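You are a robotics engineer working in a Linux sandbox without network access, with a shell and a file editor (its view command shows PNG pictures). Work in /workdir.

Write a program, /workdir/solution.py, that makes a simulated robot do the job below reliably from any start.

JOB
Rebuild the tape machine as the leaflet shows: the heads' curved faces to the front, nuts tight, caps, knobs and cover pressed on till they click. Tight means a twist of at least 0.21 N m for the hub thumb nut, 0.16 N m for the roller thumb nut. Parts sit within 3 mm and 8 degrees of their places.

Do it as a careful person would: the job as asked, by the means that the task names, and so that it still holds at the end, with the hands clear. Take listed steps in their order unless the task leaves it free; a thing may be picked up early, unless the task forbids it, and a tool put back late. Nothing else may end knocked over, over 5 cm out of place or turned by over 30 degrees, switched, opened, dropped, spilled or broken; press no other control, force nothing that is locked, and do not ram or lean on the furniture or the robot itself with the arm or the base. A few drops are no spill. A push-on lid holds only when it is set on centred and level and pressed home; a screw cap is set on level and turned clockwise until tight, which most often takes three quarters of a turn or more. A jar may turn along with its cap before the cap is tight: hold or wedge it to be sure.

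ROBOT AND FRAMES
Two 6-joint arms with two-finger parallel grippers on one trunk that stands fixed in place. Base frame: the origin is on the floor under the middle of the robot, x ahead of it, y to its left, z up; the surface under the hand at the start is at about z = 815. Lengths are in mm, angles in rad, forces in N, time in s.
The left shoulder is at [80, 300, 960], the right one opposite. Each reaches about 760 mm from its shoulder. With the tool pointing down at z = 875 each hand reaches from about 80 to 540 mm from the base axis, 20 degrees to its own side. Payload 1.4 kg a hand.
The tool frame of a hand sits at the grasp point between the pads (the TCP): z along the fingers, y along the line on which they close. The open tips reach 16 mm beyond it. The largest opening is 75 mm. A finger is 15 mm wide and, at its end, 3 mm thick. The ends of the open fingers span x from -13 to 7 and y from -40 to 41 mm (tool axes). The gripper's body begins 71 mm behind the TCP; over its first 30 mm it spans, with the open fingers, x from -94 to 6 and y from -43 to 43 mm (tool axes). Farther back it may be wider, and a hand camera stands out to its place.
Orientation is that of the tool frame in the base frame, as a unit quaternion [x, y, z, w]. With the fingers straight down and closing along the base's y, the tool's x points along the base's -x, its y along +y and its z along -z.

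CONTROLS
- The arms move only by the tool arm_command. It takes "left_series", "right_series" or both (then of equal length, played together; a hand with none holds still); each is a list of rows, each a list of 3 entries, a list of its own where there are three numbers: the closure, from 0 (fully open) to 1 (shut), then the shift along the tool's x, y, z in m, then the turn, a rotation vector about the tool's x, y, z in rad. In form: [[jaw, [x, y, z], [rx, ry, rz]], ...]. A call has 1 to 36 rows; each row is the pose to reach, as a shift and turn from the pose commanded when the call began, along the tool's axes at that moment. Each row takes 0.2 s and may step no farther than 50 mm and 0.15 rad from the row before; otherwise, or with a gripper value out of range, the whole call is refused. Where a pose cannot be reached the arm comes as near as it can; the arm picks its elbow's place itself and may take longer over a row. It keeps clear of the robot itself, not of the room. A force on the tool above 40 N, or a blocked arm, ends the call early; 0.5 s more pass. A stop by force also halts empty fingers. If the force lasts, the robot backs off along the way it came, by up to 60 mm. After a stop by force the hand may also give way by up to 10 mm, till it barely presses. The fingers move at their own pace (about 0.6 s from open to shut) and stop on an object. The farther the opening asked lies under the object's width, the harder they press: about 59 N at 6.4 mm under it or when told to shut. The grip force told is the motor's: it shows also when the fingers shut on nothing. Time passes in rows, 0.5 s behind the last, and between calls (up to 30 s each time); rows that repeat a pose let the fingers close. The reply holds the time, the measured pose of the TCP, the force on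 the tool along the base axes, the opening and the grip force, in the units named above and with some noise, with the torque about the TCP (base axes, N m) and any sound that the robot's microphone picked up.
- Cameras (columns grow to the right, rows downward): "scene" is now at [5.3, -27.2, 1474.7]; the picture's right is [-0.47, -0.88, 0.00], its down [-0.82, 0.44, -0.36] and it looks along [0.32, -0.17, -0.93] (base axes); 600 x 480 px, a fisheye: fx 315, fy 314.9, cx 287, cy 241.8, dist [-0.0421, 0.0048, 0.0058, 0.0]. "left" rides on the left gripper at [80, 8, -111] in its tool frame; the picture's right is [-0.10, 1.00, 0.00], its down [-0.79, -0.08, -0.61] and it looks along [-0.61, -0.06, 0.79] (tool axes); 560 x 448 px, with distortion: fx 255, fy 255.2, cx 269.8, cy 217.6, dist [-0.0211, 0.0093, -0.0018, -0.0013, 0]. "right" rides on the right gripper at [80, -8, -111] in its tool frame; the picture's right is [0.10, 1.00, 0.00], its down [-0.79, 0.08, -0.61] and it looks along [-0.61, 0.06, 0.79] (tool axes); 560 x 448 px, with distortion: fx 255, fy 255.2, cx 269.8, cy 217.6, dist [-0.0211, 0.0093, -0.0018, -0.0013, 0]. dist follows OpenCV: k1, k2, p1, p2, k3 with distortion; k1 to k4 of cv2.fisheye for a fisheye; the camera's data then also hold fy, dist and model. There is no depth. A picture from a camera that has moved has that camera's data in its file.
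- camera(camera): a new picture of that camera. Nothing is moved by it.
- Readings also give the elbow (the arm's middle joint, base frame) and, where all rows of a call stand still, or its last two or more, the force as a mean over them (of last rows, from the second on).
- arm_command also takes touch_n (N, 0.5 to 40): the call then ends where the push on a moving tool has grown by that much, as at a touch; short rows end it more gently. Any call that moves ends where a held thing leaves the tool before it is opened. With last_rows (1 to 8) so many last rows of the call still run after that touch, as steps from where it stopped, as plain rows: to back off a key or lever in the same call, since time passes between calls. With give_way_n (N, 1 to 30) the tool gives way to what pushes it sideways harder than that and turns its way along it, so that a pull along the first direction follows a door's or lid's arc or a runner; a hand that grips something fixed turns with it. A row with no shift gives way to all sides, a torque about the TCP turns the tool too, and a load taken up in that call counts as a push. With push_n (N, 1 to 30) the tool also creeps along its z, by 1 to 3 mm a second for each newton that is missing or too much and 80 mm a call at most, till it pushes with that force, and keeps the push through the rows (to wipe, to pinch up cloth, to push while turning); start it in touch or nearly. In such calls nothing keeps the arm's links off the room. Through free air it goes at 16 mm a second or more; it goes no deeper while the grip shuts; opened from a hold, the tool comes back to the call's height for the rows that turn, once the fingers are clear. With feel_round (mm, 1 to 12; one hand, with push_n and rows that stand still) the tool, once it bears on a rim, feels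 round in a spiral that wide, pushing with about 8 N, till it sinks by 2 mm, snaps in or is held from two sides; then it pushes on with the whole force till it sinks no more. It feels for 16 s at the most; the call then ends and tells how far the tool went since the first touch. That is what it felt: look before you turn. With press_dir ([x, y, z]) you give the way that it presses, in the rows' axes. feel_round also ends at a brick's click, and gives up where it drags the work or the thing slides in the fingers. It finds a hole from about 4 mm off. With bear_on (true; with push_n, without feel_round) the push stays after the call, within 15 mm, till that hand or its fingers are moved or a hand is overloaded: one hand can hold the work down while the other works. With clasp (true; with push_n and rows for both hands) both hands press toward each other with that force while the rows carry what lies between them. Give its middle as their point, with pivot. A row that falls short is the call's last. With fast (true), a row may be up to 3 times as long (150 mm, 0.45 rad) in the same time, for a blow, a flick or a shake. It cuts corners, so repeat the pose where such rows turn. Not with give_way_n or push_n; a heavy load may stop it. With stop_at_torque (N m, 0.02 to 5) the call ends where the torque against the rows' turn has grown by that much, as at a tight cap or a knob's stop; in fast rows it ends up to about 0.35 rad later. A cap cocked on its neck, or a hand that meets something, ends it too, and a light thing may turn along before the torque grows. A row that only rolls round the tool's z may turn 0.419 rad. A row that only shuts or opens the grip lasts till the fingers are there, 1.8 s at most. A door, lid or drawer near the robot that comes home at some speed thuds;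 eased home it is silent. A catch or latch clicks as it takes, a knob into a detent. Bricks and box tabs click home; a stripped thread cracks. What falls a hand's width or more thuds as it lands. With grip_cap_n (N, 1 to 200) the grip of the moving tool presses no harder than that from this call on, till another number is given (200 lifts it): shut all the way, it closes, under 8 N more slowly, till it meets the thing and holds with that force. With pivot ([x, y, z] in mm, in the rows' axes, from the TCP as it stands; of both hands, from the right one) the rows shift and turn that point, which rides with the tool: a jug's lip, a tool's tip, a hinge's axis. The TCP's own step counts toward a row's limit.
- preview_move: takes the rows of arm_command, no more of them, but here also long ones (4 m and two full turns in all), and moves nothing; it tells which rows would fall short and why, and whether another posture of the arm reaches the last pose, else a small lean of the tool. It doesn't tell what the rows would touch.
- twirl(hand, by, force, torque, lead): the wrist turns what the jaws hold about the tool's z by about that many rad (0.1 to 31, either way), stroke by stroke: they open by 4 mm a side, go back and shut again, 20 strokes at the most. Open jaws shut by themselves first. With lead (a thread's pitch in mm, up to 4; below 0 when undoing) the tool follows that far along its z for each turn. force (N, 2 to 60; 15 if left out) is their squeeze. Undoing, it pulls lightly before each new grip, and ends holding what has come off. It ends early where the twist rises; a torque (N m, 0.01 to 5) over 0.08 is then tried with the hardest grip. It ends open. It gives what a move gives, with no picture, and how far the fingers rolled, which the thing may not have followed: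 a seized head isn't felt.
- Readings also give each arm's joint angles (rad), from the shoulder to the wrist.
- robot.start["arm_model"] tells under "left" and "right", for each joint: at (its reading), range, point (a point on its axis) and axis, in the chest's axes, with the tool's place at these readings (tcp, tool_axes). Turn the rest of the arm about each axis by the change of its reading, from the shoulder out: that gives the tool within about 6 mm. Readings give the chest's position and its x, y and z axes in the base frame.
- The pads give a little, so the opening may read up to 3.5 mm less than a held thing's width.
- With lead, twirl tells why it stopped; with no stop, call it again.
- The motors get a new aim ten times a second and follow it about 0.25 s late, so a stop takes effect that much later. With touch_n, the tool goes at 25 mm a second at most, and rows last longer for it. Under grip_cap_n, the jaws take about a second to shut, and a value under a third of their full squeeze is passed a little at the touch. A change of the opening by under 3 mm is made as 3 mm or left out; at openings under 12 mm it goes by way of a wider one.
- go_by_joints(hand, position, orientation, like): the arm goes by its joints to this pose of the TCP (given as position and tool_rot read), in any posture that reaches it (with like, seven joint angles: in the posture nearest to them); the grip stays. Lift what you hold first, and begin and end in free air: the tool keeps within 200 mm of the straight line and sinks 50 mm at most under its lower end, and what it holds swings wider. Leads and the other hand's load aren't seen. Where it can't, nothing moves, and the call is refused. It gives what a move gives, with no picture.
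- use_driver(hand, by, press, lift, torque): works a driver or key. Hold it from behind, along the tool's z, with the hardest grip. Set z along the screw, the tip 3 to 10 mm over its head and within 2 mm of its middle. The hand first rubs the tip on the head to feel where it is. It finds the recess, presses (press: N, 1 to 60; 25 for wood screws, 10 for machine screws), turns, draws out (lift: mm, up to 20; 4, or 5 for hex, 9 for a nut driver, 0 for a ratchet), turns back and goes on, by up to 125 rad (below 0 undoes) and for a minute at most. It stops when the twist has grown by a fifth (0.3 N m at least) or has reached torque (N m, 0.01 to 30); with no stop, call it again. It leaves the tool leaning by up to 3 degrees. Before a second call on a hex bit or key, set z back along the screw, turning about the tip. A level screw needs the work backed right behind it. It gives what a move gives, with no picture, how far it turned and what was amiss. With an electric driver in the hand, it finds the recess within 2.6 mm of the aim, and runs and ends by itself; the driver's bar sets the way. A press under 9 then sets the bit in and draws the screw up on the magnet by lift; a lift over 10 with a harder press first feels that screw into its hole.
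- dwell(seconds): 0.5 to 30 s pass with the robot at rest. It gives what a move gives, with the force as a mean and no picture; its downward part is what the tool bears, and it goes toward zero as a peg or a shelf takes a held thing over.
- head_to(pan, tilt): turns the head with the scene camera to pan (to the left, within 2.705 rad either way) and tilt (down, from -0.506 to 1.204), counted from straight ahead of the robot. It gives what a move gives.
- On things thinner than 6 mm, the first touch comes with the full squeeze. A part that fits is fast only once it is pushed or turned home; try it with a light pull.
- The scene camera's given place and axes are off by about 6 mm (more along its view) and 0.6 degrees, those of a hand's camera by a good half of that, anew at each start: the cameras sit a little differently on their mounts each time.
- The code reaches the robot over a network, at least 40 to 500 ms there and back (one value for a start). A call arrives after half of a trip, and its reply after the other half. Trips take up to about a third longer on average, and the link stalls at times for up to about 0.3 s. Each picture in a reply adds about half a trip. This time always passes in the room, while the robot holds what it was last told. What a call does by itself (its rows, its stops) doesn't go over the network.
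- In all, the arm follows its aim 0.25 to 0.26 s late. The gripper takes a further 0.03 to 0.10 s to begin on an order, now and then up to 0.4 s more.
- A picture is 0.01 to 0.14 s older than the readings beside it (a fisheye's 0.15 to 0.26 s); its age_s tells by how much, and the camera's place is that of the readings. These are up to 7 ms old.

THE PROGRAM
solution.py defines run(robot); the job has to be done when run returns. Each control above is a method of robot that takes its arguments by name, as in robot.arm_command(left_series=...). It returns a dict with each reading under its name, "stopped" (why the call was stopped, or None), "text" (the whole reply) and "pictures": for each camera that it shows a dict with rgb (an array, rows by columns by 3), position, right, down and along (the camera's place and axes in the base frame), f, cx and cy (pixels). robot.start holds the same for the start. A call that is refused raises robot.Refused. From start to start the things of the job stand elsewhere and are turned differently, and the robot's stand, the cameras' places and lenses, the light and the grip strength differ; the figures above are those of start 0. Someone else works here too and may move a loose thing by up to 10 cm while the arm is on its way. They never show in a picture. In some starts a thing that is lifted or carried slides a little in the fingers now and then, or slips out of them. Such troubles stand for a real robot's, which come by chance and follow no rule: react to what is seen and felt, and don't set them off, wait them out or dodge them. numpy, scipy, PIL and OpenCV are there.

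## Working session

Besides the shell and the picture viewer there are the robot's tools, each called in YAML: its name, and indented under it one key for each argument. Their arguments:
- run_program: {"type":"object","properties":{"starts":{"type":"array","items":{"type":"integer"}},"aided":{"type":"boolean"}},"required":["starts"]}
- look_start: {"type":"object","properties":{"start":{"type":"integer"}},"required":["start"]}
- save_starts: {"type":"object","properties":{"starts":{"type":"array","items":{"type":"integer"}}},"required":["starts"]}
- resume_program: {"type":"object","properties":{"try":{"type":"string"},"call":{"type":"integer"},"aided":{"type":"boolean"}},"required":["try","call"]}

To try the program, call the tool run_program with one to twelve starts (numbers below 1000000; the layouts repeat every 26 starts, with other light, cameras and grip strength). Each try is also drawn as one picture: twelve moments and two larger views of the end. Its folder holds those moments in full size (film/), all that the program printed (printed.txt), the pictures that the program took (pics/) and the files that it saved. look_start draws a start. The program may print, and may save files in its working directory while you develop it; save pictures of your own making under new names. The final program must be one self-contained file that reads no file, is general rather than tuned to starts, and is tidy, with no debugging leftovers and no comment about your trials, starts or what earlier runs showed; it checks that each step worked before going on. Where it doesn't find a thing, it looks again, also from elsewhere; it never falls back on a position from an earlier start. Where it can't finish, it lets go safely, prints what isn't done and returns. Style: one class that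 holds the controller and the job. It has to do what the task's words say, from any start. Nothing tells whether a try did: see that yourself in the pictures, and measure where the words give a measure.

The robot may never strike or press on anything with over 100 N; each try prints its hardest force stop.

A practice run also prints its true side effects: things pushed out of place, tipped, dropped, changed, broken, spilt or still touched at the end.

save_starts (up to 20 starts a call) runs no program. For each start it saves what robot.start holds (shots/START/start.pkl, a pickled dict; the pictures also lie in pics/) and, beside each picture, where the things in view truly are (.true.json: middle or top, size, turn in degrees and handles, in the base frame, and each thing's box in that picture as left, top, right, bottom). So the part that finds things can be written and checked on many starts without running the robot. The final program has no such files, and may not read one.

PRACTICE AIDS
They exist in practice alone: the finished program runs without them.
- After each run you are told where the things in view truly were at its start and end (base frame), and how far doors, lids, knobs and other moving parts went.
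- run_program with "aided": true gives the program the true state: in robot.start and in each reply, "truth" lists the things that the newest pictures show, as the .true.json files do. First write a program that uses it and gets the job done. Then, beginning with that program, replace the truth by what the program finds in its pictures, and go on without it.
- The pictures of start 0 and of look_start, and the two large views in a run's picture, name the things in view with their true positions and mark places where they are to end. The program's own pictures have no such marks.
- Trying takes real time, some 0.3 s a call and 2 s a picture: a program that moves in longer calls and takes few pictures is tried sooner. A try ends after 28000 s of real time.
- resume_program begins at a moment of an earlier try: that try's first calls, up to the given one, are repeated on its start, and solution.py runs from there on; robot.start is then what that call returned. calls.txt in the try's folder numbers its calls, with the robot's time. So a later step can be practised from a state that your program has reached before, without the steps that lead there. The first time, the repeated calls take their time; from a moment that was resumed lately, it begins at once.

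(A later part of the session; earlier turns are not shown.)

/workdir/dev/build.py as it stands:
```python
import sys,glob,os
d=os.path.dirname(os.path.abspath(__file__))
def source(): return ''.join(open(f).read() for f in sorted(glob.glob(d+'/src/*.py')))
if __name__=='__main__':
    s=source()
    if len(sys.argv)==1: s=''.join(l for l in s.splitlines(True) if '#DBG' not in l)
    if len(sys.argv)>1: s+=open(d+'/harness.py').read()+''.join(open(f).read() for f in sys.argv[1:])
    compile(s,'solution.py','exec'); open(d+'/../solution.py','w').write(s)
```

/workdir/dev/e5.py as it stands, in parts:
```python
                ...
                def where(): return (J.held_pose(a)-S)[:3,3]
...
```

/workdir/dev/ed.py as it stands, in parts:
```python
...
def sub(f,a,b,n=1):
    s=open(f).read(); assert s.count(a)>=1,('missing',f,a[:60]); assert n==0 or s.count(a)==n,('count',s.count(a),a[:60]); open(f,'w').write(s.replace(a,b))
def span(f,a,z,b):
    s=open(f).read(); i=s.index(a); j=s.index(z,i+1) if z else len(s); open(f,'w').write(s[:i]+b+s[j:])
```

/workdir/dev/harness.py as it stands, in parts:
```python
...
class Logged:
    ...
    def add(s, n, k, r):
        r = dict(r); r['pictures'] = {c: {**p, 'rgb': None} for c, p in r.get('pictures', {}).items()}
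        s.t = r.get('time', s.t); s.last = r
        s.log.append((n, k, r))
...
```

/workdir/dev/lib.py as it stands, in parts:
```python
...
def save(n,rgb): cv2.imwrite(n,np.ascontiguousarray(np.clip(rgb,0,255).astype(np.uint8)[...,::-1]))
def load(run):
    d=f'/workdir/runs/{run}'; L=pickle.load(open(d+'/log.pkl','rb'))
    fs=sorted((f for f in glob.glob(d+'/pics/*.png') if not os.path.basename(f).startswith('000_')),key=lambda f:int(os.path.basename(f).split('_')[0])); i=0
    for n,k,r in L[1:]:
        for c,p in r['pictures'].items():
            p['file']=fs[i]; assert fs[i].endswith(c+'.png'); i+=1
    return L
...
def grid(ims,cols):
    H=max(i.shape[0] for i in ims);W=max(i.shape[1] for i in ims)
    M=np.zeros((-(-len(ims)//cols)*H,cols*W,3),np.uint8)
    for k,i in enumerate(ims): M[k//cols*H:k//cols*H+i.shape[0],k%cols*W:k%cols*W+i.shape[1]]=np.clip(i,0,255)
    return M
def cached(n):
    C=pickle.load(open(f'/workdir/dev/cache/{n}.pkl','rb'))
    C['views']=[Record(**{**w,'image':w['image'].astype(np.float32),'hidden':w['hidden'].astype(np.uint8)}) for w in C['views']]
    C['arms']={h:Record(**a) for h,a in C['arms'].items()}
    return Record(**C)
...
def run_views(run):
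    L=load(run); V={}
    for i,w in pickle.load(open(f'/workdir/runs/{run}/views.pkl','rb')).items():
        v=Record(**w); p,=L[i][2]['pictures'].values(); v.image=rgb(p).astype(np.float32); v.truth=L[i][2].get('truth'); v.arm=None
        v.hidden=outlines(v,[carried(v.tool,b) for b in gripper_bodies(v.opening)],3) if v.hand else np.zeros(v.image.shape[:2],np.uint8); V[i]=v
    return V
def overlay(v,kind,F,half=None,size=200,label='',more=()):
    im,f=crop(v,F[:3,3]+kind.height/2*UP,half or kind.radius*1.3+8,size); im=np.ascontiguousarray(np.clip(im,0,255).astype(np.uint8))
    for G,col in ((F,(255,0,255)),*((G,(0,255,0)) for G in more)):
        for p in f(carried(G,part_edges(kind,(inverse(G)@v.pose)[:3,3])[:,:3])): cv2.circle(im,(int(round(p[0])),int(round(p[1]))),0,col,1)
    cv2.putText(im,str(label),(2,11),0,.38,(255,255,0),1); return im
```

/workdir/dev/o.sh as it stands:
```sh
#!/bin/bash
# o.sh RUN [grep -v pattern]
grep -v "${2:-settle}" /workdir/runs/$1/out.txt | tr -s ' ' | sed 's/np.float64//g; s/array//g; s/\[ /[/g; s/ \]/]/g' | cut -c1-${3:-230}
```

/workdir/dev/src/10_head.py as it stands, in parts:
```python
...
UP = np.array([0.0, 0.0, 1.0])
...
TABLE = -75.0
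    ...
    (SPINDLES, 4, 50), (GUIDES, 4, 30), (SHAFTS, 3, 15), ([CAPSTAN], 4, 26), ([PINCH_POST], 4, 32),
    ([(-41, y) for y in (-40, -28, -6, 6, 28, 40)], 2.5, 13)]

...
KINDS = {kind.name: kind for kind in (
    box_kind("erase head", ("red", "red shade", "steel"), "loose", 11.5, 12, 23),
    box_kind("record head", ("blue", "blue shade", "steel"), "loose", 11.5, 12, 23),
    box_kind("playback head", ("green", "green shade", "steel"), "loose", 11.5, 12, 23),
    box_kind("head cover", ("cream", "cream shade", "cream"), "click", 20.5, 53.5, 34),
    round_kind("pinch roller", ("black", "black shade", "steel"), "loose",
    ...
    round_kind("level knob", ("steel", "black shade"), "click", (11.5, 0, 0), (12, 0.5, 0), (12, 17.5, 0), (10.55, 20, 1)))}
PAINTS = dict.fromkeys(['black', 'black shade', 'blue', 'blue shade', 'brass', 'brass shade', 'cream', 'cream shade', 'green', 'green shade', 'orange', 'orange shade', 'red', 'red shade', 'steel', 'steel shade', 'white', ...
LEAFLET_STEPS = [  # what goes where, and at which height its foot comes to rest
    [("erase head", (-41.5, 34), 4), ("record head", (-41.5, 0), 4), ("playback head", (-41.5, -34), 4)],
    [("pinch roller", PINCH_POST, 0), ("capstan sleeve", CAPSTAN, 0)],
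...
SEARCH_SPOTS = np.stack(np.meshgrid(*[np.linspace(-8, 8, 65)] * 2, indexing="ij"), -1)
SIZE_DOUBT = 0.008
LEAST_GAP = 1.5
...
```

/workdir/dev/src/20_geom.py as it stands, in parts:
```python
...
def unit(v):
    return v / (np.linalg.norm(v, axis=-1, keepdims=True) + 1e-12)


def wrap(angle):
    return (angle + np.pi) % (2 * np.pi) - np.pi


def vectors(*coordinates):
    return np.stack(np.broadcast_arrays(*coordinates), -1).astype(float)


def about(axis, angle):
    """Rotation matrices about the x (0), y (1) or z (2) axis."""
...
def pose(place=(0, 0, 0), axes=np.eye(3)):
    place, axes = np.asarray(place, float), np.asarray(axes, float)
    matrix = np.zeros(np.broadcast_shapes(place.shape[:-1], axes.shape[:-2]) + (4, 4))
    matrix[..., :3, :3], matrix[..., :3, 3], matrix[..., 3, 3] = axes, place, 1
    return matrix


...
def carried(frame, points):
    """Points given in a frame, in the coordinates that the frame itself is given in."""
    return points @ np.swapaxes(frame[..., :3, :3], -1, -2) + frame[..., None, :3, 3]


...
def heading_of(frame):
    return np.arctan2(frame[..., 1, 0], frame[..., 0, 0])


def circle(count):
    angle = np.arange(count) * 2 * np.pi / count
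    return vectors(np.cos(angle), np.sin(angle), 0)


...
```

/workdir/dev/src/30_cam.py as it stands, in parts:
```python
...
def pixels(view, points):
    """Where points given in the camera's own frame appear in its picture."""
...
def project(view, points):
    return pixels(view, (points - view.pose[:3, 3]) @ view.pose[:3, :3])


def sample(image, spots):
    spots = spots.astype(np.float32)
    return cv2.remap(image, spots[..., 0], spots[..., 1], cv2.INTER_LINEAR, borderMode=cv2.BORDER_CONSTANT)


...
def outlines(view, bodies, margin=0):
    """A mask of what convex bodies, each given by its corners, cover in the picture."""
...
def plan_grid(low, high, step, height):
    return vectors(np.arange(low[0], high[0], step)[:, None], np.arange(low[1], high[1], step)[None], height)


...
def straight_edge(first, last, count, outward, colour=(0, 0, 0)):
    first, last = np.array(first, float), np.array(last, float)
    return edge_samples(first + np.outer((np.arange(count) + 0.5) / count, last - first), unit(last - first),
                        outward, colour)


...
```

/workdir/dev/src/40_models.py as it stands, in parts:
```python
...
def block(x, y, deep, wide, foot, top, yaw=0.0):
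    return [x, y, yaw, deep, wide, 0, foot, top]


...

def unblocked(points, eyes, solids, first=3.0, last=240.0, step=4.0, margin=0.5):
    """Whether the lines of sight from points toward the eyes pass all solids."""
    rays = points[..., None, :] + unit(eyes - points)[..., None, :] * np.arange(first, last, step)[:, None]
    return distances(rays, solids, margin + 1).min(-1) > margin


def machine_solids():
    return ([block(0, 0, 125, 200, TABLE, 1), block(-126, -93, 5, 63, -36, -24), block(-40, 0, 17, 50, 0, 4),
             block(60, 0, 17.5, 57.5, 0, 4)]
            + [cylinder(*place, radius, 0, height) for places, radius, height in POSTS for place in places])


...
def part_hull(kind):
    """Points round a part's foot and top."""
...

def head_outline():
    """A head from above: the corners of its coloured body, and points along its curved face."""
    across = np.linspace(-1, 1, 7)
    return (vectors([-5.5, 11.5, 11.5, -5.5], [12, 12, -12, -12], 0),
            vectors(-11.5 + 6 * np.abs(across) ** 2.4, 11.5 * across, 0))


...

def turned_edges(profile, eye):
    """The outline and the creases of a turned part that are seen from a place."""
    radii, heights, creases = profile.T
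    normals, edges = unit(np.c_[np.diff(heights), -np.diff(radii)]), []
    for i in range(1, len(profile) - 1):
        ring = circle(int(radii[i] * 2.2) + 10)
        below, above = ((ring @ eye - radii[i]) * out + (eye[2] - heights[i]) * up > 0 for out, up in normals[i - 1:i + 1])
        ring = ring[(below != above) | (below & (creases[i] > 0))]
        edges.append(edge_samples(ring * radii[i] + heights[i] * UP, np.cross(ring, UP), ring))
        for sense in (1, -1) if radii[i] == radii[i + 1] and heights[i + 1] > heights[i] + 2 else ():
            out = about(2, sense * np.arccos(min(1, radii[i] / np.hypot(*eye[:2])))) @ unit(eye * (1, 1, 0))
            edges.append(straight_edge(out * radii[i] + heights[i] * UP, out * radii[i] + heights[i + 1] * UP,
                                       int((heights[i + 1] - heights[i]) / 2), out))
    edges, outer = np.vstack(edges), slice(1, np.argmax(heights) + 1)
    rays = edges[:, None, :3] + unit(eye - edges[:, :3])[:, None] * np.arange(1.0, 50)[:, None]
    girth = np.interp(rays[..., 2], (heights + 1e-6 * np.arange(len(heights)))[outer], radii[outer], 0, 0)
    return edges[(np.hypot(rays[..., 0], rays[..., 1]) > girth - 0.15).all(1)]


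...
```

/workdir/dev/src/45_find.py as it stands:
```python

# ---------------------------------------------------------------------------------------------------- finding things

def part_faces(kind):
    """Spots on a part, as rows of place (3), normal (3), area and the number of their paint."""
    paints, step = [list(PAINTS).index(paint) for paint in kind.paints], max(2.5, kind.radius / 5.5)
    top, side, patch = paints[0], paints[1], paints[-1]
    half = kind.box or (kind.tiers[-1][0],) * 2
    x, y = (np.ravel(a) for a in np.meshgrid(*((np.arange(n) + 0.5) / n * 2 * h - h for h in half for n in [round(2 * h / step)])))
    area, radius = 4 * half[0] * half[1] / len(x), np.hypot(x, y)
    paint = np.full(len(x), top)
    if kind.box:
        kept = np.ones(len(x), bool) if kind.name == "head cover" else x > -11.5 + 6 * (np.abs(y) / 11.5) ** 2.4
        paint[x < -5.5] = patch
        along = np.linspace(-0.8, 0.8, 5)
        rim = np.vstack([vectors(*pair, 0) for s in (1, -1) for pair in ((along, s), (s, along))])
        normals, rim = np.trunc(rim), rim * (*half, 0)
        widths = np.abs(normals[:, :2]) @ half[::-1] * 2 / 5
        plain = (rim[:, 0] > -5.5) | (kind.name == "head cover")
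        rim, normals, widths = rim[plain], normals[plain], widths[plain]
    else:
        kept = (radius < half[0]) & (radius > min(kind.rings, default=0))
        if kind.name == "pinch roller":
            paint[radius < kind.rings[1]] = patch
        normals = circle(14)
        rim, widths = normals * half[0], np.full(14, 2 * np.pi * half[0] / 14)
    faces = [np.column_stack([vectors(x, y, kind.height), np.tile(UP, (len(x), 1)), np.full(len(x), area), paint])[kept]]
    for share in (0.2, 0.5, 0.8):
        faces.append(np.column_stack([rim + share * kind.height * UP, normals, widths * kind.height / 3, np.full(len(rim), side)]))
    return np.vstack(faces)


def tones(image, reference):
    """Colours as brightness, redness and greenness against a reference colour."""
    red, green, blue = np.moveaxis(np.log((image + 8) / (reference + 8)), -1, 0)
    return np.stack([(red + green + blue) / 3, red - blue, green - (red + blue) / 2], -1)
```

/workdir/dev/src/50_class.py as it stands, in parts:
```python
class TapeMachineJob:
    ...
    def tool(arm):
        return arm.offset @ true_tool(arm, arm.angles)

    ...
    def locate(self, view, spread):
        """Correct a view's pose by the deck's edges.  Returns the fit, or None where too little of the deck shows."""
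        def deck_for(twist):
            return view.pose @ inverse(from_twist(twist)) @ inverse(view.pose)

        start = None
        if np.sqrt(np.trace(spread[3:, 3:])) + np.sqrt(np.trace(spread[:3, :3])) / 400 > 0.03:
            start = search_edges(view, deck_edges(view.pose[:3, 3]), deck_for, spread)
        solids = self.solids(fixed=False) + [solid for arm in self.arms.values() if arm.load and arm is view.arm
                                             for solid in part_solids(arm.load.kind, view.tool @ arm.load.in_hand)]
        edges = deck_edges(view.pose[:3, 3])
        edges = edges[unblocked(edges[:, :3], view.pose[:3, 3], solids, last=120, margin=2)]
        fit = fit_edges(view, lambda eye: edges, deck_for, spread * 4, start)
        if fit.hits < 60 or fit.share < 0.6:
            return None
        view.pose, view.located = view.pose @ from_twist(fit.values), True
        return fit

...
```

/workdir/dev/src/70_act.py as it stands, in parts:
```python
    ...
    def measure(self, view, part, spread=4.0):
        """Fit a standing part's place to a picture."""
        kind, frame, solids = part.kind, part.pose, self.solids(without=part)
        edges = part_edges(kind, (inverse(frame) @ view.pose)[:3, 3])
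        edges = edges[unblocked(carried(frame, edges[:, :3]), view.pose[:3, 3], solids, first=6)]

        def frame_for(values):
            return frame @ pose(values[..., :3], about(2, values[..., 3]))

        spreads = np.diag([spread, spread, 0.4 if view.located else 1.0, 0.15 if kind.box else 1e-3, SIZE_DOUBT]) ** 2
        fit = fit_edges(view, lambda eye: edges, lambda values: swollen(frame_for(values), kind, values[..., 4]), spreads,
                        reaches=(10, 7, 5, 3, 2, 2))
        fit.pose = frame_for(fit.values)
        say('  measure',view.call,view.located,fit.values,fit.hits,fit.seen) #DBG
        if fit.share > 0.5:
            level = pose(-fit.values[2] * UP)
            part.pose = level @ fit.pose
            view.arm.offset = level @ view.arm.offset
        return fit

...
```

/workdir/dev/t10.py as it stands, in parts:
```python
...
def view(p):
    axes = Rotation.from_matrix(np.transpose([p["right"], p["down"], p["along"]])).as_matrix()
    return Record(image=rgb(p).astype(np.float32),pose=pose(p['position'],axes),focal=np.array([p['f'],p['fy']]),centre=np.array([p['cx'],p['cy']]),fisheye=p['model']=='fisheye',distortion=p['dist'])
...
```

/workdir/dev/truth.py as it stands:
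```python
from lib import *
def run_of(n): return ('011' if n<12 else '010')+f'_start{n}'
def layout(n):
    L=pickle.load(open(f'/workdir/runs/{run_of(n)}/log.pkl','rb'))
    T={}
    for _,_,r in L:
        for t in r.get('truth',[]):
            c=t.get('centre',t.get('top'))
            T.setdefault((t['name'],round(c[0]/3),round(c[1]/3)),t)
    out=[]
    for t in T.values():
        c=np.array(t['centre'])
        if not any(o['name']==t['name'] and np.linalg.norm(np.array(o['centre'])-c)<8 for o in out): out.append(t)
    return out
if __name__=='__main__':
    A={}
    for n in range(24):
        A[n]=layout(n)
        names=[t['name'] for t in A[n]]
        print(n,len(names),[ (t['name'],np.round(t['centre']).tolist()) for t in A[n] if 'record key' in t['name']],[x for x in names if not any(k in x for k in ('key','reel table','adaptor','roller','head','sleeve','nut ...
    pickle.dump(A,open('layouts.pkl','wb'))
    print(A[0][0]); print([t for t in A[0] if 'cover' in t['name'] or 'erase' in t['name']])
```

```bash
cd /workdir/dev; head -1 e5.py >> aid.py; ./o.sh 020_start12 'settle\|  measure\|^left\|^right\|File\|~~' 130 | head -48; ./o.sh 020_start13 'settle\|  measure\|^left\|^right\|File\|~~' 130 | tail -38 | head -24;  ./o.sh 020_start14 'settle\|  measure\|^left\|^right\|File\|~~' 130 | tail -42 | head -22
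```

```text
layout 12 (424.0, -78.0)
== erase head 45.4 20 True ('left', (0.0), (0.1), 'pitch', (0.1))
 down [-1.43 1.22 -1.55]
 grip 22.0 22.999999997 [0.87 0.01 0.44]
 held 30 (260, 269) [0.05 -0.61 -0.32] [0.2 -1.1 -2.4 -0.3] 79 86 
 peck [0. 0.] [-1.79 -0.46 -8.03] [1.2 -2.1 -0.3]
 home [-1.46 -0.1 -0.98] [0.4 0.2 4.2]
 held 35 (222, 241) [0.06 0.05 -0.02] [0. -0.5 -0.2 -0.] 80 86 
 seated [-1.81 -1.11 -0.76] (([-0.5, 0. , 1.5]), -89.0, 1)
 after [-1.53 -0.1 0.04] 80 86 (([-0.5, 0. , 0.5]), -89.0, 0)
== record head 84.2 40 True ('right', (0.6), (0.9), 'pitch', (0.3))
 down [-2.66 2.65 -3.53]
 grip 22.2 22.999999997 [-1.42 -0.36 -3.91]
 held 51 (284, 312) [0.61 -0.14 -11.77] [0.4 -1.2 -0.5 -0.4] 51 110 SHIFTED
 peck [0. 0.] [-6.33 -4.17 -7.79] [-1.7 -1.4 0.2]
 home [-6.86 -4.38 -6.92] [-1.7 -1.2 0.6]
 held 55 (259, 294) [0.2 -0.03 -7.85] [-0.5 36.5 0.4 -0.2] 71 110 SHIFTED
 seated [-8.44 -9.52 -13.76] (([-6.5, -2. , 12.5]), -89.0, 3)
 after [-1.88 2.45 0.1] 23 77 (([-6.5, -1. , 5.5]), -88.0, 28)
== playback head 129.7 60 True ('left', (2.3), (2.6), 'pitch', (0.3))
 down [-0.94 1.04 -1.63]
 grip 22.0 22.999999997 [1.05 0.02 1.7]
 held 71 (236, 268) [-0. -1.18 -0.03] [-0.2 0. -1. -0.1] 71 86 
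 peck [0. 0.] [-0.85 2.69 -7.94] [-6.8 8. -0.9]
 home [-1.55 1.79 0.52] [-1.1 2.5 4.1]
 held 76 (226, 255) [0.55 0.12 -0.38] [-0.1 -0.2 -1. -0.5] 60 86 
 seated [-1.55 0.63 1.02] (([-0.5, 0. , 1.5]), -90.0, 1)
 after [-1.5 0.03 0.14] 57 66 (([-0.5, 0. , 0.5]), -90.0, 0)
== pinch roller 177.7 81 True ('right', (7.0), (7.2), 'pitch', (-0.4))
 down [-0.28 0.27 -1.71]
 grip 33.8 36.0 [-0.63 -0.19 -0.88]
 held 92 (228, 232) [-0.47 0.54 -1.77] [0.1 -1.2 -0. -1.8] 104 114 
 peck [0. 0.] [1.16 3.45 -2.33] [2.2 1.3 2.]
 peck [0. 0.] [-0. -0.05 -2.28] [-1.9 -0.2 1.9]
 peck [0. 0.5] [-0.06 -0.15 -2.54] [-1.6 -1.2 2.5]
 peck [0. 1.] [0.31 0.8 -2.44] [-1.5 -1.5 1.8]
 peck [0.25 -1.25] [-0.31 0.04 -2.23] [-1.8 -1.7 2.]
 peck [0.5 -1.25] [1.09 1.27 -6.75] [5.9 4.5 -0.7]
 home [2.12 0.45 15.95] [1.4 5.1 11.]
 held 106 (227, 234) [0.26 -0.03 -0.77] [0.1 -0.3 -0. -0.8] 112 114 
 seated [-0.44 0.99 14.04] (([0., 0., 14.]), -52.0, 2)
 after [0.37 0.09 -0.25] 102 103 (([1., 0., 0.]), -52.0, 0)
== capstan sleeve 249.9 111 True ('left', (0.2), (1.6), 'pitch', (0.5))
 down [-0.3 0.04 -3.02]
 grip 14.2 16.0 [0.88 -0.36 2.03]
 held 122 (185, 225) [1.3 0.14 0.55] [-0. 0.3 -0. -0.5] 52 65 
 peck [0. 0.] [-1.72 2.12 -1.42] [5.5 -6.9 3.5]
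 peck [0. 0.] [0.34 0.3 -1.93] [-1.6 3. 2.3]
 down [-0.87 -1.58 -0.32]
 grip 21.9 22.999999997 [-0.56 0.9 0.72]
 held 73 (240, 253) [0.95 -0.52 1.08] [-0.5 -20.9 3. -0.1] 85 97 SHIFTED
 peck [0. 0.] [1. -0.37 0.9] [-0.6 0.3 3.]
 peck [-0.25 0.] [-0.17 0.9 1.25] [2.7 -0.1 3.2]
 peck [-0.25 -0.5] [0.5 -0.68 0.91] [-2.6 -0.3 3.6]
 peck [-0.75 -0.25] [-1.09 -1.34 0.85] [0.9 0.7 3.7]
 peck [-0.5 0.] [-1.36 -0.28 1.01] [0.3 0. 3.]
 peck [0. 0.25] [0.05 0.23 0.83] [-2.1 -0.1 4.9]
 held 90 (266, 269) [0.15 -0.06 0.09] [-0.7 1.7 0.5 0.] 91 99 SHIFTED
 peck [0. 0.] [-2.19 3.66 -1.29] [-0.9 0.7 2.3]
 peck [0. 0.] [3.31 -0.02 0.34] [-4. 1.3 3.6]
 peck [0. 0.] [-0.47 -1.35 0.72] [2.4 1.6 2.3]
 peck [0. 0.25] [-0.4 -1.1 0.63] [2.5 -0.9 3.1]
 peck [0. 0.25] [-0.11 1.09 0.28] [-1.3 0.2 2.8]
 peck [0.25 0.] [0.69 1.05 0.37] [-3.3 0.4 1.8]
 held 107 (253, 255) [0.08 0.03 0.07] [-0.2 0. 0.1 0.1] 91 99 
 peck [0.25 -0.25] [0.31 0.39 0.83] [0.2 0.2 4.4]
 peck [-0.75 0.] [-1.14 0.56 0.64] [-3.2 0.2 3.6]
 peck [0.75 -0.5] [0.91 -0.63 0.63] [-2.1 0.2 4.4]
 peck [-0.75 -0.25] [-1.11 -0.9 0.9] [1. 0.8 3.4]
 peck [0. -0.25] [-0.04 -0.12 0.66] [-0.9 -0.1 3.8]
 peck [1.75 0.] [1.63 0.05 0.83] [-0.4 0.2 3.5]
 held 124 (252, 256) [0.11 -0. 0.09] [-0.1 0.1 -0.1 0.1] 91 99 
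 held 144 (193, 250) [-0.01 -0.21 0.07] [-0. 0.1 0. 0.] 46 67 
 seated [0.49 -0.39 -1.06] (([1., 0., 0.]), 0.0, 0)
 after [0.13 -0.05 -0.19] 59 67 (([1., 0., 0.]), 0.0, 0)
== roller thumb nut 299.0 149 True ('right', (2.4), (2.6), 'pitch', (0.0))
 down [-0.43 -0.84 -2.21]
 grip 24.8 26.0 [-0.52 0.15 0.2]
 held 160 (207, 210) [-0.64 0.71 -1.31] [0.2 0.1 -0. -0.8] 54 64 
 peck [0. 0.] [0.63 1.5 -0.25] [-6.1 -3.9 1.5]
 peck [0. -0.25] [-1.58 -0.07 -0.12] [-4.9 -3.1 1.8]
 peck [0. -0.25] [0.66 0.55 -0.04] [-2.9 -0.3 2.8]
 peck [-0.25 -0.5] [-0.3 -1.15 -3.84] [-2.7 -1.5 1.6]
 peck [-0.25 0.] [-0.18 -0.31 -3.64] [-2.7 -1.8 0.6]
 peck [1.25 -0.25] [1.62 -0.46 0.15] [0.6 0.9 4.1]
 held 177 (189, 190) [0.42 -0.11 -0.54] [0.2 0.1 -0. -0.6] 61 64 
 peck [-0.5 0.75] [-1.17 0.29 -3.8] [-3.1 -2.2 -0.1]
 peck [-1.5 -1.5] [-1.19 -0.33 -3.7] [-1.9 -0.2 -0.2]
 peck [2. 1.25] [2.76 1.01 0.26] [-2.1 -1.6 1.7]
 peck [-1.75 -1.75] [-2.36 -2.28 -0.09] [-3.6 -1.4 1.8]
 peck [-0.25 1.] [0.89 0.23 0.08] [0.3 0.3 2.8]
 peck [-1.25 -1.75] [-1.81 -2.15 -0.1] [-3.3 -2. 2.1]
 held 191 (184, 185) [0.35 0.02 -0.38] [0. -0.1 -0. -0.4] 62 64 
 peck [-0.5 1.25] [0.98 0.78 0.33] [-5. -2.5 0.9]
```

```bash
cd /workdir/dev; ./o.sh 020_start12 '^left' 130 | sed -n '/== record/,/seated/p' | head -16; ./o.sh 020_start13 '^left' 130 | sed -n '/== playback/,/peck/p'
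cat > ov.py <<'E'
"""ov.py RUN call.. : crops round the held part / the part nearest the tool, with the model as believed before that picture"""
from lib import *
import sys
ims=[]
for a in sys.argv[1:]:
    if '_' in a: V=run_views(a); continue
    v=V[int(a)]
    if v.load: n,F=v.load[0],v.tool@v.load[1]
    else: n,F,_=min(v.parts,key=lambda p:np.linalg.norm((p[1]-v.tool)[:3,3]))
    ims.append(overlay(v,KINDS[n],F,KINDS[n].radius*1.3+14,260,f'{a} {n} {v.located}'))
save('m.png',grid(ims,5))
E
python3 ov.py 020_start12 44 47 51 55 59 020_start13 66 69 73 90 107 2>&1 | tail -1
```

```text
== record head 84.2 40 True ('right', (0.6), (0.9), 'pitch', (0.3))
 measure 44 False [-3.15 -3.26 -0.33 0.23 -0.] 23 86
 settle [-0.2 -1.09 -0.5]
 measure 47 False [-3.76 -0.33 0.06 -0.02 0.] 46 86
 down [-2.66 2.65 -3.53]
 grip 22.2 22.999999997 [-1.42 -0.36 -3.91]
 held 51 (284, 312) [0.61 -0.14 -11.77] [0.4 -1.2 -0.5 -0.4] 51 110 SHIFTED
 settle [-0.13 -0.21 0.11]
 peck [0. 0.] [-6.33 -4.17 -7.79] [-1.7 -1.4 0.2]
 home [-6.86 -4.38 -6.92] [-1.7 -1.2 0.6]
 held 55 (259, 294) [0.2 -0.03 -7.85] [-0.5 36.5 0.4 -0.2] 71 110 SHIFTED
 seated [-8.44 -9.52 -13.76] (([-6.5, -2. , 12.5]), -89.0, 3)
== playback head 111.2 63 True ('left', (3.3), (4.4), 'pitch', (-0.5))
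 measure 66 False [-3.4 -1.36 0.17 -0.01 0.] 88 99
 settle [0.93 -0.47 0.03]
 measure 69 False [0.49 -0.63 0.28 0.02 0.] 82 99
 down [-0.87 -1.58 -0.32]
 grip 21.9 22.999999997 [-0.56 0.9 0.72]
 held 73 (240, 253) [0.95 -0.52 1.08] [-0.5 -20.9 3. -0.1] 85 97 SHIFTED
 settle [1.81 -0.5 1.5]
 settle [0.35 -0.24 2.52]
 settle [-1.09 -0.93 -0.88]
 settle [0.74 0.19 -1.29]
 peck [0. 0.] [1. -0.37 0.9] [-0.6 0.3 3.]
```

View /workdir/dev/m.png

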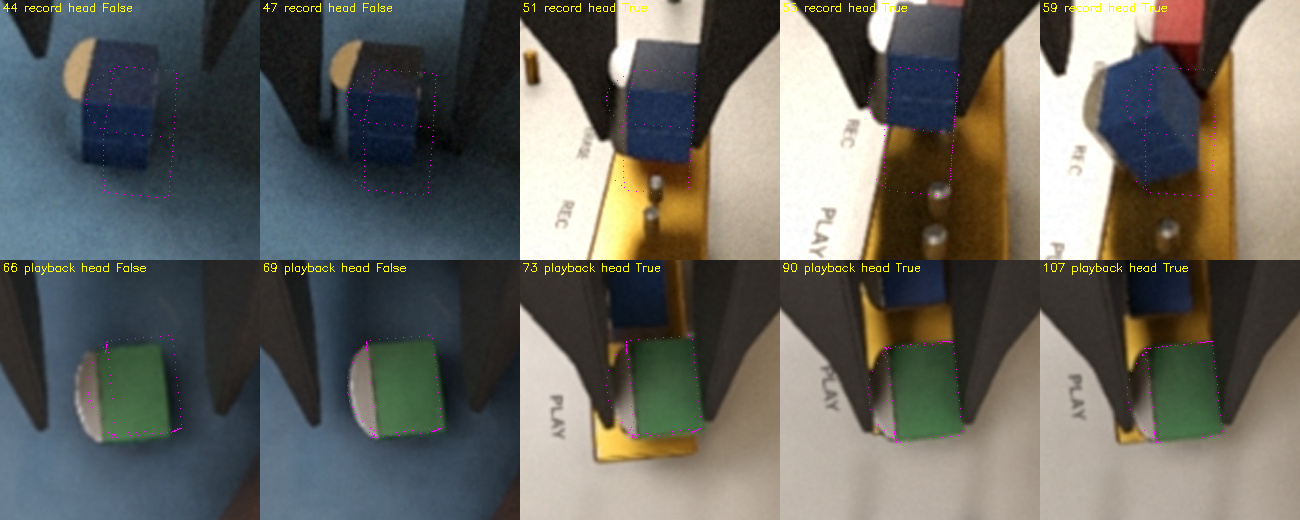

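```bash
cd /workdir/dev
cat views.py | cut -c1-200; cat e2.py | cut -c1-220; python3 - <<'E'
from lib import *
C=cached(3); print([ (k,type(v).__name__) for k,v in vars(C.views[3]).items()]); print(len(C.views),[v.located for v in C.views]); print([t for t in C.truth if t['name'] not in KINDS]); print(len(C.truth))
E
```

```text
from truth import *
def survey_views(n):
    """all views of the e2 survey with calibrated poses"""
    R=Replay(run_of(n)); J=TapeMachineJob(R); J.things_in_the_way=lambda v:[]
    V=[]; tp=J.take_picture
    def take(c):
        v=tp(c); v.camera=c; v.opening=J.arms[c].opening if c!='scene' else None; V.append(v); return v
    J.take_picture=take
    g=dict(globals()); g['say']=lambda *a:None; g['TapeMachineJob']=lambda r:J
    exec(open('e2.py').read(),g); g['experiment'](R)
    for v in V:
        if v.camera=='scene':
            if not v.located: J.locate(v,np.diag([8]*3+[0.015]*3)**2)
        elif not v.located:
            v.pose=J.camera_pose(v.arm,v.angles,v.arm.errors); v.tool=true_tool(v.arm,v.angles)
    return J,V
if __name__=='__main__':
    import sys
    A=pickle.load(open('layouts.pkl','rb'))
    os.makedirs('cache',exist_ok=True)
    for n in map(int,sys.argv[1:]):
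        J,V=survey_views(n)
        k=[t for t in A[n] if 'record key' in t['name']][0]['centre']; d=np.array((k[0]+125,k[1]+141,815))
        T=[dict(t,centre=np.array(t['centre'])-d) for t in A[n] if 'key' not in t['name']]
        out=[]
        for v in V:
            w=dict(vars(v)); w['image']=v.image.astype(np.uint8); w['arm']=None; w['hidden']=v.hidden.astype(bool); w.pop('fit',None); out.append(w)
        pickle.dump(dict(views=out,truth=T,deck=d,arms={h:vars(a) for h,a in J.arms.items()}),open(f'cache/{n}.pkl','wb'))
        print(n,''.join('+' if v.located else '-' for v in V))
def experiment(robot):
    J=TapeMachineJob(robot); J.things_in_the_way=lambda v:[]
    for a in J.arms.values(): J.move_joints(a,J.parking_angles(a))
    v=J.find_deck(); say(J.deck[:3,3],heading_of(J.deck))
    for pan in (0.55,-0.55): J.look_with_head(pan,0.95)
    J.look_with_head(0,-0.5)
    for a in J.arms.values():
        f=carried(a.base,a.foot[None])[0]; az=np.arctan2(-f[1],-f[0]); dist=np.hypot(*f[:2])
        for (r,sw,z,pitch,turn),op in zip([(300,0.5*a.side,170,0.0,0),(430,0.45*a.side,150,0.15,0),(430,0,130,0.1,0),(500,az,150,.35,0),(min(dist-30,440),az,110,.1,-.6*a.side),(min(dist-60,400),az,110,-0.1,.6*a.side),(28
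            p=np.r_[f[:2]+r*np.array([np.cos(sw),np.sin(sw)]),z]
            for k in range(10):
                q=angles_for(a,pose(p,tool_axes(sw+turn,pitch+k*.06)))
                if joint_room(a,q)>0.03: break
            else: say('unreachable',p); continue
            a.jaw=op
            J.move_joints(a,q); before=J.tool(a)
            v=J.look(a); d=to_twist(inverse(before)@v.tool)
            say(a.hand,robot.t,'pred err',d[:3],d[3:]*57,v.fit and (v.fit.hits,v.fit.seen))
        say(a.errors/ARM_ERRORS)
        J.move_joints(a,J.parking_angles(a)); J.look(a)
    for pan in (1.3,-1.3): J.look_with_head(pan,0.5)
[('image', 'ndarray'), ('told', 'ndarray'), ('hidden', 'ndarray'), ('focal', 'ndarray'), ('centre', 'ndarray'), ('fisheye', 'bool'), ('distortion', 'ndarray'), ('located', 'bool'), ('arm', 'NoneType'), ('camera', 'str'), ('opening', 'NoneType'), ('pose', 'ndarray')]
22 [True, True, True, False, True, False, True, True, True, True, True, False, True, False, True, True, True, True, True, False, True, True]
[{'name': 'leaflet', 'centre': array([342.,  30.,  58.]), 'size': [420.0, 193.0, 265.0], 'yaw': -86.0, 'tilt': 0, 'foot_top_z': [740.0, 1005.0]}]
20
```

```bash
cd /workdir/dev; python3 - <<'E'
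from ed import *
f='src/40_models.py'
span(f,"def unblocked","def machine_solids",'''def first_hits(origins, directions, solids, margin=0.0):
    """How far rays run before they enter one of the solids, each taken as a box."""
    origins, directions = np.broadcast_arrays(origins, directions)
    nearest = np.full(origins.shape[:-1], np.inf)
    for x, y, yaw, deep, wide, radius, foot, top in solids:
        axes, half = about(2, yaw), np.array([deep + 0.9 * radius, wide + 0.9 * radius, (top - foot) / 2]) + margin
        pace = 1 / (directions @ axes + 1e-12)
        middle, spread = (((x, y, (foot + top) / 2) - origins) @ axes) * pace, half * np.abs(pace)
        enter, leave = (middle - spread).max(-1), (middle + spread).min(-1)
        nearest = np.where((enter < leave) & (leave > 0), np.minimum(nearest, enter), nearest)
    return nearest


def unblocked(points, eye, solids, margin=0.5, slack=3.0):
    """Whether points are seen from a place.  What lies within the slack in front of a point doesn't count."""
    return first_hits(eye, unit(points - eye), solids, margin) > np.linalg.norm(points - eye, axis=-1) - slack


''')
span(f,"def head_outline","def turned_edges",'''def head_front(across):
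    """The x of a head's curved face."""
    return -11.5 + 6 * np.abs(across / 11.5) ** 2.4


def prism_edges(corners, creases, height, eye, step):
    """The edges of an upright prism, its corners given clockwise, that are seen from a place."""
    edges, following = [], np.roll(corners, -1, 0)
    outward = unit(np.cross(UP, following - corners))
    facing = ((eye - corners) * outward).sum(1) > 0
    for first, last, normal, crease, seen, seen_before in zip(corners, following, outward, creases, facing, np.roll(facing, 1)):
        count = max(1, round(np.linalg.norm(last - first) / step))
        edges += [straight_edge(first + z * UP, last + z * UP, count, normal) for z in (height, 0)[:1 + seen]]
        if seen != seen_before or (seen and crease):
            edges.append(straight_edge(first, first + height * UP, round(height / step), unit(first)))
    return edges


def part_edges(kind, eye):
    """The edges of a part that are seen from a place in its own frame."""
    if not kind.box:
        return turned_edges(kind.profile, eye)
    corners = vectors([1, 1, -1, -1], [1, -1, -1, 1], 0) * (*kind.box, 0)
    if kind.name == "head cover":
        return np.vstack(prism_edges(corners, [True] * 4, kind.height, eye, 4))
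    across = np.linspace(-12, 12, 9)
    corners = np.vstack([corners[:2], vectors(np.minimum(head_front(across), -5.5), across, 0)])
    return np.vstack(prism_edges(corners, np.abs(corners[:, 1]) == 12, kind.height, eye, 2)
                     + [straight_edge((-5.5, -11, kind.height), (-5.5, 11, kind.height), 11, (-1, 0, 0))])


''')
open('src/45_find.py','w').write('''

# ---------------------------------------------------------------------------------------------------- finding things

def part_faces(kind):
    """Spots on a part, as rows of place (3), normal (3), area and the number of their paint."""
    top, side, patch = (list(PAINTS).index(kind.paints[i]) for i in (0, 1, -1))
    half, step = kind.box or (kind.grip / 2,) * 2, max(2.5, kind.radius / 5.5)
    x, y = (np.ravel(a) for a in np.meshgrid(*((np.arange(n) + 0.5) / n * 2 * h - h for h in half for n in [round(2 * h / step)])))
    area, radius, paint = 4 * half[0] * half[1] / len(x), np.hypot(x, y), np.full(len(x), top)
    if kind.box:
        along, head = np.linspace(-0.8, 0.8, 5), kind.name != "head cover"
        rim = np.vstack([vectors(*pair, 0) for s in (1, -1) for pair in ((along, s), (s, along))])
        normals, rim = np.trunc(rim), rim * (*half, 0)
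        plain = rim[:, 0] > -5.5 if head else normals[:, 0] != 0
        rim, normals = rim[plain], normals[plain]
        widths, kept = np.abs(normals[:, :2]) @ half[::-1] * 2 / 5, (x > head_front(y)) | (not head)
        paint[x < -5.5] = patch
    else:
        normals = circle(14)
        rim, widths = normals * half[0], np.full(14, 2 * np.pi * half[0] / 14)
        kept = (radius < half[0] - 0.5) & (radius > kind.profile[-1, 0])
        if kind.name == "pinch roller":
            paint[radius < 9.3] = patch
    faces = [np.column_stack([vectors(x, y, kind.height), np.tile(UP, (len(x), 1)), np.full(len(x), area), paint])[kept]]
    for share in (0.2, 0.5, 0.8)[kind.fit == "screw":]:
        faces.append(np.column_stack([rim + share * kind.height * UP, normals, widths * kind.height / 3, np.full(len(rim), side)]))
    return np.vstack(faces)


FACES = {name: part_faces(kind) for name, kind in KINDS.items()}


def tones(image):
    """Colours as brightness, redness and greenness."""
    red, green, blue = np.moveaxis(np.log(image + 8), -1, 0)
    return np.stack([(red + green + blue) / 3, red - blue, green - (red + blue) / 2], -1)


def tone_density(tone, paint):
    """How likely tones, taken against the table's, are for a paint: its middle tone and its spread."""
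    middle, spread = np.array(paint, np.float32).reshape(2, 3)
    return (1 + (((tone - middle) / spread) ** 2).sum(-1) / 5) ** -4 * (0.073 / spread.prod())


def lines_of_sight(view):
    """The direction in which every other pixel of every other row looks."""
    def direction(slopes):
        size = np.linalg.norm(slopes, axis=-1, keepdims=True) + 1e-9
        return np.concatenate([slopes * np.sin(size) / size, np.cos(size)] if view.fisheye else [slopes, 1 + 0 * size], -1)

    wanted = np.stack(np.meshgrid(*(np.arange(0.5, count, 2) for count in view.image.shape[1::-1])), -1)
    slopes = (wanted - view.centre) / view.focal
    for _ in range(4):
        slopes += (wanted - pixels(view, direction(slopes))) / view.focal
    return unit(direction(slopes)) @ view.pose[:3, :3].T


def read_colours(view, solids):
    """Note for each pixel how far it can see, whether it shows bare table, and how much it speaks for each paint."""
    def enlarged(layer):
        return cv2.resize(layer.astype(np.float32), view.image.shape[1::-1], interpolation=cv2.INTER_NEAREST)

    eye, rays = view.pose[:3, 3], lines_of_sight(view)
    to_table = (TABLE - eye[2]) / np.minimum(rays[..., 2], -1e-3)
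    blocked = first_hits(eye, rays, solids, 2.0)
    view.depth = enlarged(np.minimum(blocked, 2000)) * (view.hidden == 0)
    view.open = (enlarged((to_table < blocked) & (to_table < 1500)) > 0) & (view.hidden == 0)
    tone = tones(cv2.GaussianBlur(view.image, (0, 0), 0.6))
    near = view.open & (enlarged((np.abs((eye + rays * to_table[..., None])[..., :2] - (20, 0)) < (210, 560)).all(-1)) > 0)
    if near.sum() < 2000:
        return False
    tone -= np.median(tone[near], 0)
    for widening in (2.5, 1.5):
        bare = tone_density(tone, np.multiply(BARE_TABLE, [1] * 3 + [widening] * 3))
        bare = bare / (bare + 0.3) * view.open
        sums = cv2.GaussianBlur(cv2.resize(np.dstack([tone * bare[..., None], bare]), None, None, 0.125, 0.125, cv2.INTER_AREA), (0, 0), 5)
        tone -= cv2.resize(sums[..., :3] / (sums[..., 3:] + 0.02), view.image.shape[1::-1])
    bare, other = 0.9 * tone_density(tone, BARE_TABLE), 0.1 * tone_density(tone, ANY_PAINT)
    view.tone, view.bare = tone, (bare / (bare + other) * view.open).astype(np.float32)
    view.evidence = [(np.log(0.15 + 0.85 * tone_density(tone, paint) / (bare + other)) * np.where(view.open, 1, 0.25)).astype(np.float32)
                     for paint in PAINTS.values()]
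    return True


def likeness(view, kind, frames):
    """For a part at each of the poses: how much the colours speak for it, the area that shows, and its whole area."""
    faces = FACES[kind.name]
    points = carried(frames, faces[:, :3])
    toward = view.pose[:3, 3] - points
    spots, distance = project(view, points), np.linalg.norm(toward, axis=-1)
    area = np.maximum(((faces[:, 3:6] @ np.swapaxes(frames[:, :3, :3], 1, 2)) * toward).sum(-1), 0) / distance * faces[:, 6]
    shown = area * (sample(view.depth, spots) > distance - 4)
    score = sum((sample(view.evidence[int(paint)], spots[:, faces[:, 7] == paint]) * shown[:, faces[:, 7] == paint]).sum(1)
                for paint in set(faces[:, 7]))
    return score, shown.sum(1), area.sum(1)


def best_match(view, kind, places):
    """The pose near some places at which a part fits the colours best."""
    yaws = np.arange(0, np.pi * (1 if kind.name == "head cover" else 2), np.pi / 6) if kind.box else np.zeros(1)
    frames = pose(places[:, None], about(2, yaws)).reshape(-1, 4, 4)
    for step in (3.0, 1.5, 0.7, 0):
        score, shown, whole = likeness(view, kind, frames)
        best = np.argmax(score)
        match = Record(kind=kind, pose=frames[best], score=score[best], shown=shown[best], whole=whole[best])
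        frames = (match.pose @ pose(NEIGHBOURS[:, None] * step, about(2, np.array([0, 1, -1] if kind.box else [0]) * step / 15))).reshape(-1, 4, 4)
    return match


def find_parts(view, places):
    """What stands at any of the places: for each thing, the best match of every kind."""
    eye, found = view.pose[:3, 3], []
    foreign = cv2.GaussianBlur(view.open - view.bare, (0, 0), 1)
    strength = np.min([sample(foreign, project(view, places + height * UP)) for height in (8, 13)], 0)
    strength *= sample(view.depth, project(view, places + 13 * UP)) > np.linalg.norm(places - eye, axis=-1) - 20
    places = places[strength > 0.4]
    if not 0 < len(places) < 30000:
        return found
    scores = np.max([likeness(view, kind, pose(places))[0] for kind in KINDS.values() if kind.name != "head cover"], 0)
    scores = np.maximum(scores, likeness(view, KINDS["erase head"].__class__(name="cover top"), pose(places))[0]) if False else scores
    for _ in range(40):
        if scores.max() < 40:
            break
        place = places[np.argmax(scores)]
        off = np.linalg.norm(places - place, axis=1)
        matches = [best_match(view, kind, places[off < kind.radius + 4][::1 + int(kind.radius ** 2 / 150)]) for kind in KINDS.values()]
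        best = max(matches, key=lambda match: match.score)
        hull = carried(best.pose, part_hull(best.kind))
        covered, around = (outlines(view, [hull], margin) for margin in (2, int(6 + 12 * view.focal[0] / np.linalg.norm(place - eye))))
        around = (around > covered) & view.open
        if best.score > 0.6 * best.shown and best.shown > 0.2 * best.whole and view.bare[around].sum() > 0.45 * around.sum():
            found.append(matches)
            for layer in view.evidence:
                layer[covered > 0] = np.minimum(layer[covered > 0], 0)
        scores[(off < 8) | (sample(covered, project(view, places[None] + 10 * UP))[0] > 0)] = 0
    return found
''')
sub('src/45_find.py','''    scores = np.maximum(scores, likeness(view, KINDS["erase head"].__class__(name="cover top"), pose(places))[0]) if False else scores\n''','')
f='src/10_head.py'
span(f,"PAINTS =","LEAFLET_STEPS",'''PAINTS = {  # brightness, redness and greenness against the table's, and the spread of each
    "black": (-0.9, 0.48, -0.04, 0.35, 0.12, 0.04), "black shade": (-1.25, 0.15, -0.03, 0.45, 0.2, 0.04),
    "blue": (0, -0.25, -0.07, 0.2, 0.15, 0.04), "blue shade": (-0.9, -0.5, -0.05, 0.3, 0.2, 0.04),
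    "brass": (-0.16, 1.3, 0.12, 0.3, 0.4, 0.1), "brass shade": (-0.75, 0.8, 0.14, 0.3, 0.45, 0.1),
    "cream": (0.6, 0.57, -0.02, 0.15, 0.08, 0.03), "cream shade": (0.03, 0.57, -0.01, 0.3, 0.12, 0.03),
    "green": (-0.1, 0.33, 0.36, 0.2, 0.12, 0.12), "green shade": (-0.9, 0, 0.3, 0.3, 0.2, 0.12),
    "orange": (0.04, 1.55, 0.04, 0.2, 0.35, 0.06), "orange shade": (-0.5, 1.9, 0.03, 0.3, 0.4, 0.08),
    "red": (-0.13, 1.3, -0.41, 0.2, 0.3, 0.12), "red shade": (-0.85, 1.05, -0.48, 0.3, 0.35, 0.15),
    "steel": (0.2, 0.49, -0.04, 0.28, 0.12, 0.03), "steel shade": (-0.45, 0.15, -0.03, 0.35, 0.2, 0.03),
    "white": (0.58, 0.43, -0.05, 0.15, 0.08, 0.03), "white shade": (0.2, 0.43, -0.05, 0.3, 0.1, 0.03),
    "yellow": (0.25, 1.2, 0.23, 0.15, 0.35, 0.08), "yellow shade": (-0.15, 1.25, 0.26, 0.25, 0.4, 0.1)}
BARE_TABLE, ANY_PAINT = (-0.05, 0, 0, 0.2, 0.05, 0.02), (-0.2, 0.5, 0, 0.7, 0.6, 0.15)
''')
sub(f,'(-41.5, 34), 4), ("record head", (-41.5, 0), 4), ("playback head", (-41.5, -34)','(-43, 34), 4), ("record head", (-43, 0), 4), ("playback head", (-43, -34)')
sub(f,"([(-41, y) for","([(-40, y) for")
sub(f,"SIZE_DOUBT =","NEIGHBOURS = np.array([(x, y, 0.0) for x in (0, -1, 1) for y in (0, -1, 1)])\nSIZE_DOUBT =")
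sub('src/50_class.py',"solids, last=120, margin=2)]","solids, 2)]")
sub('src/70_act.py',"solids, first=6)]","solids, slack=6)]")
E
cat > t34.py <<'E'
# detector on cached surveys
from lib import *
import sys,time
def fixtures(C,leaf=True):
    S=machine_solids()+[block(-C.deck[0],-C.deck[1],147,420,-17,40)]
    for t in C.truth:
        if t['name']=='leaflet' and leaf:
            F=pose(np.r_[t['centre'][:2],TABLE],about(2,np.radians(t['yaw']+90)))
            for k in range(5): c=F[:3,3]+F[:3,0]*(k*12.); S.append(block(*c[:2],96-k*12,210,TABLE,TABLE+53*(k+1),heading_of(F)))
    return S
PL=plan_grid((-215,-620),(340,621),4,TABLE).reshape(-1,3)
if __name__=='__main__':
  R=[]
  for n in map(int,sys.argv[2:]):
    C=cached(n); S=fixtures(C); T=[t for t in C.truth if t['name'] in KINDS]; t0=time.time()
    for i,v in enumerate(C.views):
        if v.pose[2,2]>-.3 or not read_colours(v,S): continue
        ev=[e.copy() for e in v.evidence]; P=PL[np.linalg.norm(PL-v.pose[:3,3],axis=1)<v.focal[0]*(4 if v.fisheye else 2.2)]
        found=find_parts(v,P); v.evidence=ev; used=set()
        for t in T:
            k=KINDS[t['name']]; F=pose(np.r_[t['centre'][:2],TABLE],about(2,np.radians(t['yaw']+90))); res=np.linalg.norm(F[:3,3]-v.pose[:3,3])/v.focal[0]
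            if res>(3.9 if v.fisheye else 2.1): continue
            m=best_match(v,k,F[:3,3]+NEIGHBOURS*4); _,sh,wh=likeness(v,k,F[None]); c=[(np.linalg.norm((max(ms,key=lambda m:m.score).pose-F)[:3,3]),j) for j,ms in enumerate(found)]
            d,j=min(c,default=(99,-1)); ok=d<22+k.radius*.3
            if ok: used.add(j)
            f=FACES[k.name]; pts=carried(m.pose,f[:,:3]); tw=v.pose[:3,3]-pts; sp=project(v,pts)[None]
            vis=(((f[:,3:6]@m.pose[:3,:3].T)*unit(tw)).sum(1)>.25)&(sample(v.depth,sp)[0]>np.linalg.norm(tw,axis=1))&(sample(v.open.astype(np.float32),sp)[0]>.9)
            R.append(dict(n=n,i=i,fish=v.fisheye,name=k.name,res=res,vis=sh[0]/wh[0],ok=ok,d=d,scores=ok and [x.score for x in found[j]],shown=m.shown,own=m.score,
                 dyaw=wrap(heading_of(m.pose)-heading_of(F)),tones=sample(v.tone,sp)[0][vis],paint=f[vis,7],p=F[:3,3],located=v.located))
        for j,ms in enumerate(found):
            if j not in used: b=max(ms,key=lambda m:m.score); R.append(dict(n=n,i=i,fish=v.fisheye,name=None,kind=b.kind.name,p=b.pose[:3,3],own=b.score,shown=b.shown,vis=b.shown/b.whole))
    print(n,round(time.time()-t0),end='; ',flush=True)
  pickle.dump(R,open(sys.argv[1],'wb'))
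E
cat > t35.py <<'E'
from lib import *
import sys,collections
R=sum((pickle.load(open(f,'rb')) for f in ('det0.pkl','det1.pkl')),[]); N=list(KINDS)
for name in N:
    s=name.ljust(17)
    for fish in (True,False):
        r=[x for x in R if x['name']==name and x['fish']==fish and x['vis']>.7]; ok=[x for x in r if x['ok']]
        c=collections.Counter(N[np.argmax(x['scores'])] for x in ok); good=c.pop(name,0)
        s+=f" | {len(r):3} miss {len(r)-len(ok):2} llr {np.median([x['own']/max(x['shown'],1) for x in r]):.1f} d {np.median([x['d'] for x in ok]):.1f} "+','.join(f'{k[:9]}:{v}' for k,v in c.items())
    if KINDS[name].box: s+=' yaw90%% %.2f'%np.percentile([abs(wrap(x['dyaw']*(1+(name=='head cover')))) for x in r],90)
    print(s)
F=[x for x in R if x['name'] is None]; print('false',len(F),collections.Counter((x['kind'],x['fish']) for x in F).most_common())
if len(sys.argv)>1:
    for j,p in enumerate(PAINTS):
        t=np.vstack([x['tones'][x['paint']==j] for x in R if x['name'] and x['vis']>.7 and not x['fish']]); u=np.vstack([x['tones'][x['paint']==j] for x in R if x['name'] and x['vis']>.7 and x['fish']])
        print(p.ljust(13),np.median(t,0),(np.diff(np.percentile(t,[16,84],axis=0),axis=0)[0]/2),np.median(u,0),(np.diff(np.percentile(u,[16,84],axis=0),axis=0)[0]/2))
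E
export OMP_NUM_THREADS=1; time (python3 t34.py det0.pkl 0 2 4 6 & python3 t34.py det1.pkl 1 3 5 7; wait); python3 t35.py 1
```

```text
Traceback (most recent call last):
  File "/workdir/dev/t34.py", line 19, in <module>
    found=find_parts(v,P); v.evidence=ev; used=set()
  File "src", line 756, in find_parts
  File "src", line 290, in sample
cv2.error: OpenCV(4.12.0) /io/opencv/modules/imgproc/src/imgwarp.cpp:1713: error: (-215:Assertion failed) dst.cols < SHRT_MAX && dst.rows < SHRT_MAX && src.cols < SHRT_MAX && src.rows < SHRT_MAX in function 'remap'

Traceback (most recent call last):
  File "/workdir/dev/t34.py", line 19, in <module>
    found=find_parts(v,P); v.evidence=ev; used=set()
  File "src", line 756, in find_parts
  File "src", line 290, in sample
cv2.error: OpenCV(4.12.0) /io/opencv/modules/imgproc/src/imgwarp.cpp:1713: error: (-215:Assertion failed) dst.cols < SHRT_MAX && dst.rows < SHRT_MAX && src.cols < SHRT_MAX && src.rows < SHRT_MAX in function 'remap'


real	0m0.765s
user	0m1.184s
sys	0m0.234s
Traceback (most recent call last):
  File "/workdir/dev/t35.py", line 3, in <module>
    R=sum((pickle.load(open(f,'rb')) for f in ('det0.pkl','det1.pkl')),[]); N=list(KINDS)
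  File "/workdir/dev/t35.py", line 3, in <genexpr>
    R=sum((pickle.load(open(f,'rb')) for f in ('det0.pkl','det1.pkl')),[]); N=list(KINDS)
                       ~~~~^^^^^^^^
FileNotFoundError: [Errno 2] No such file or directory: 'det0.pkl'
```

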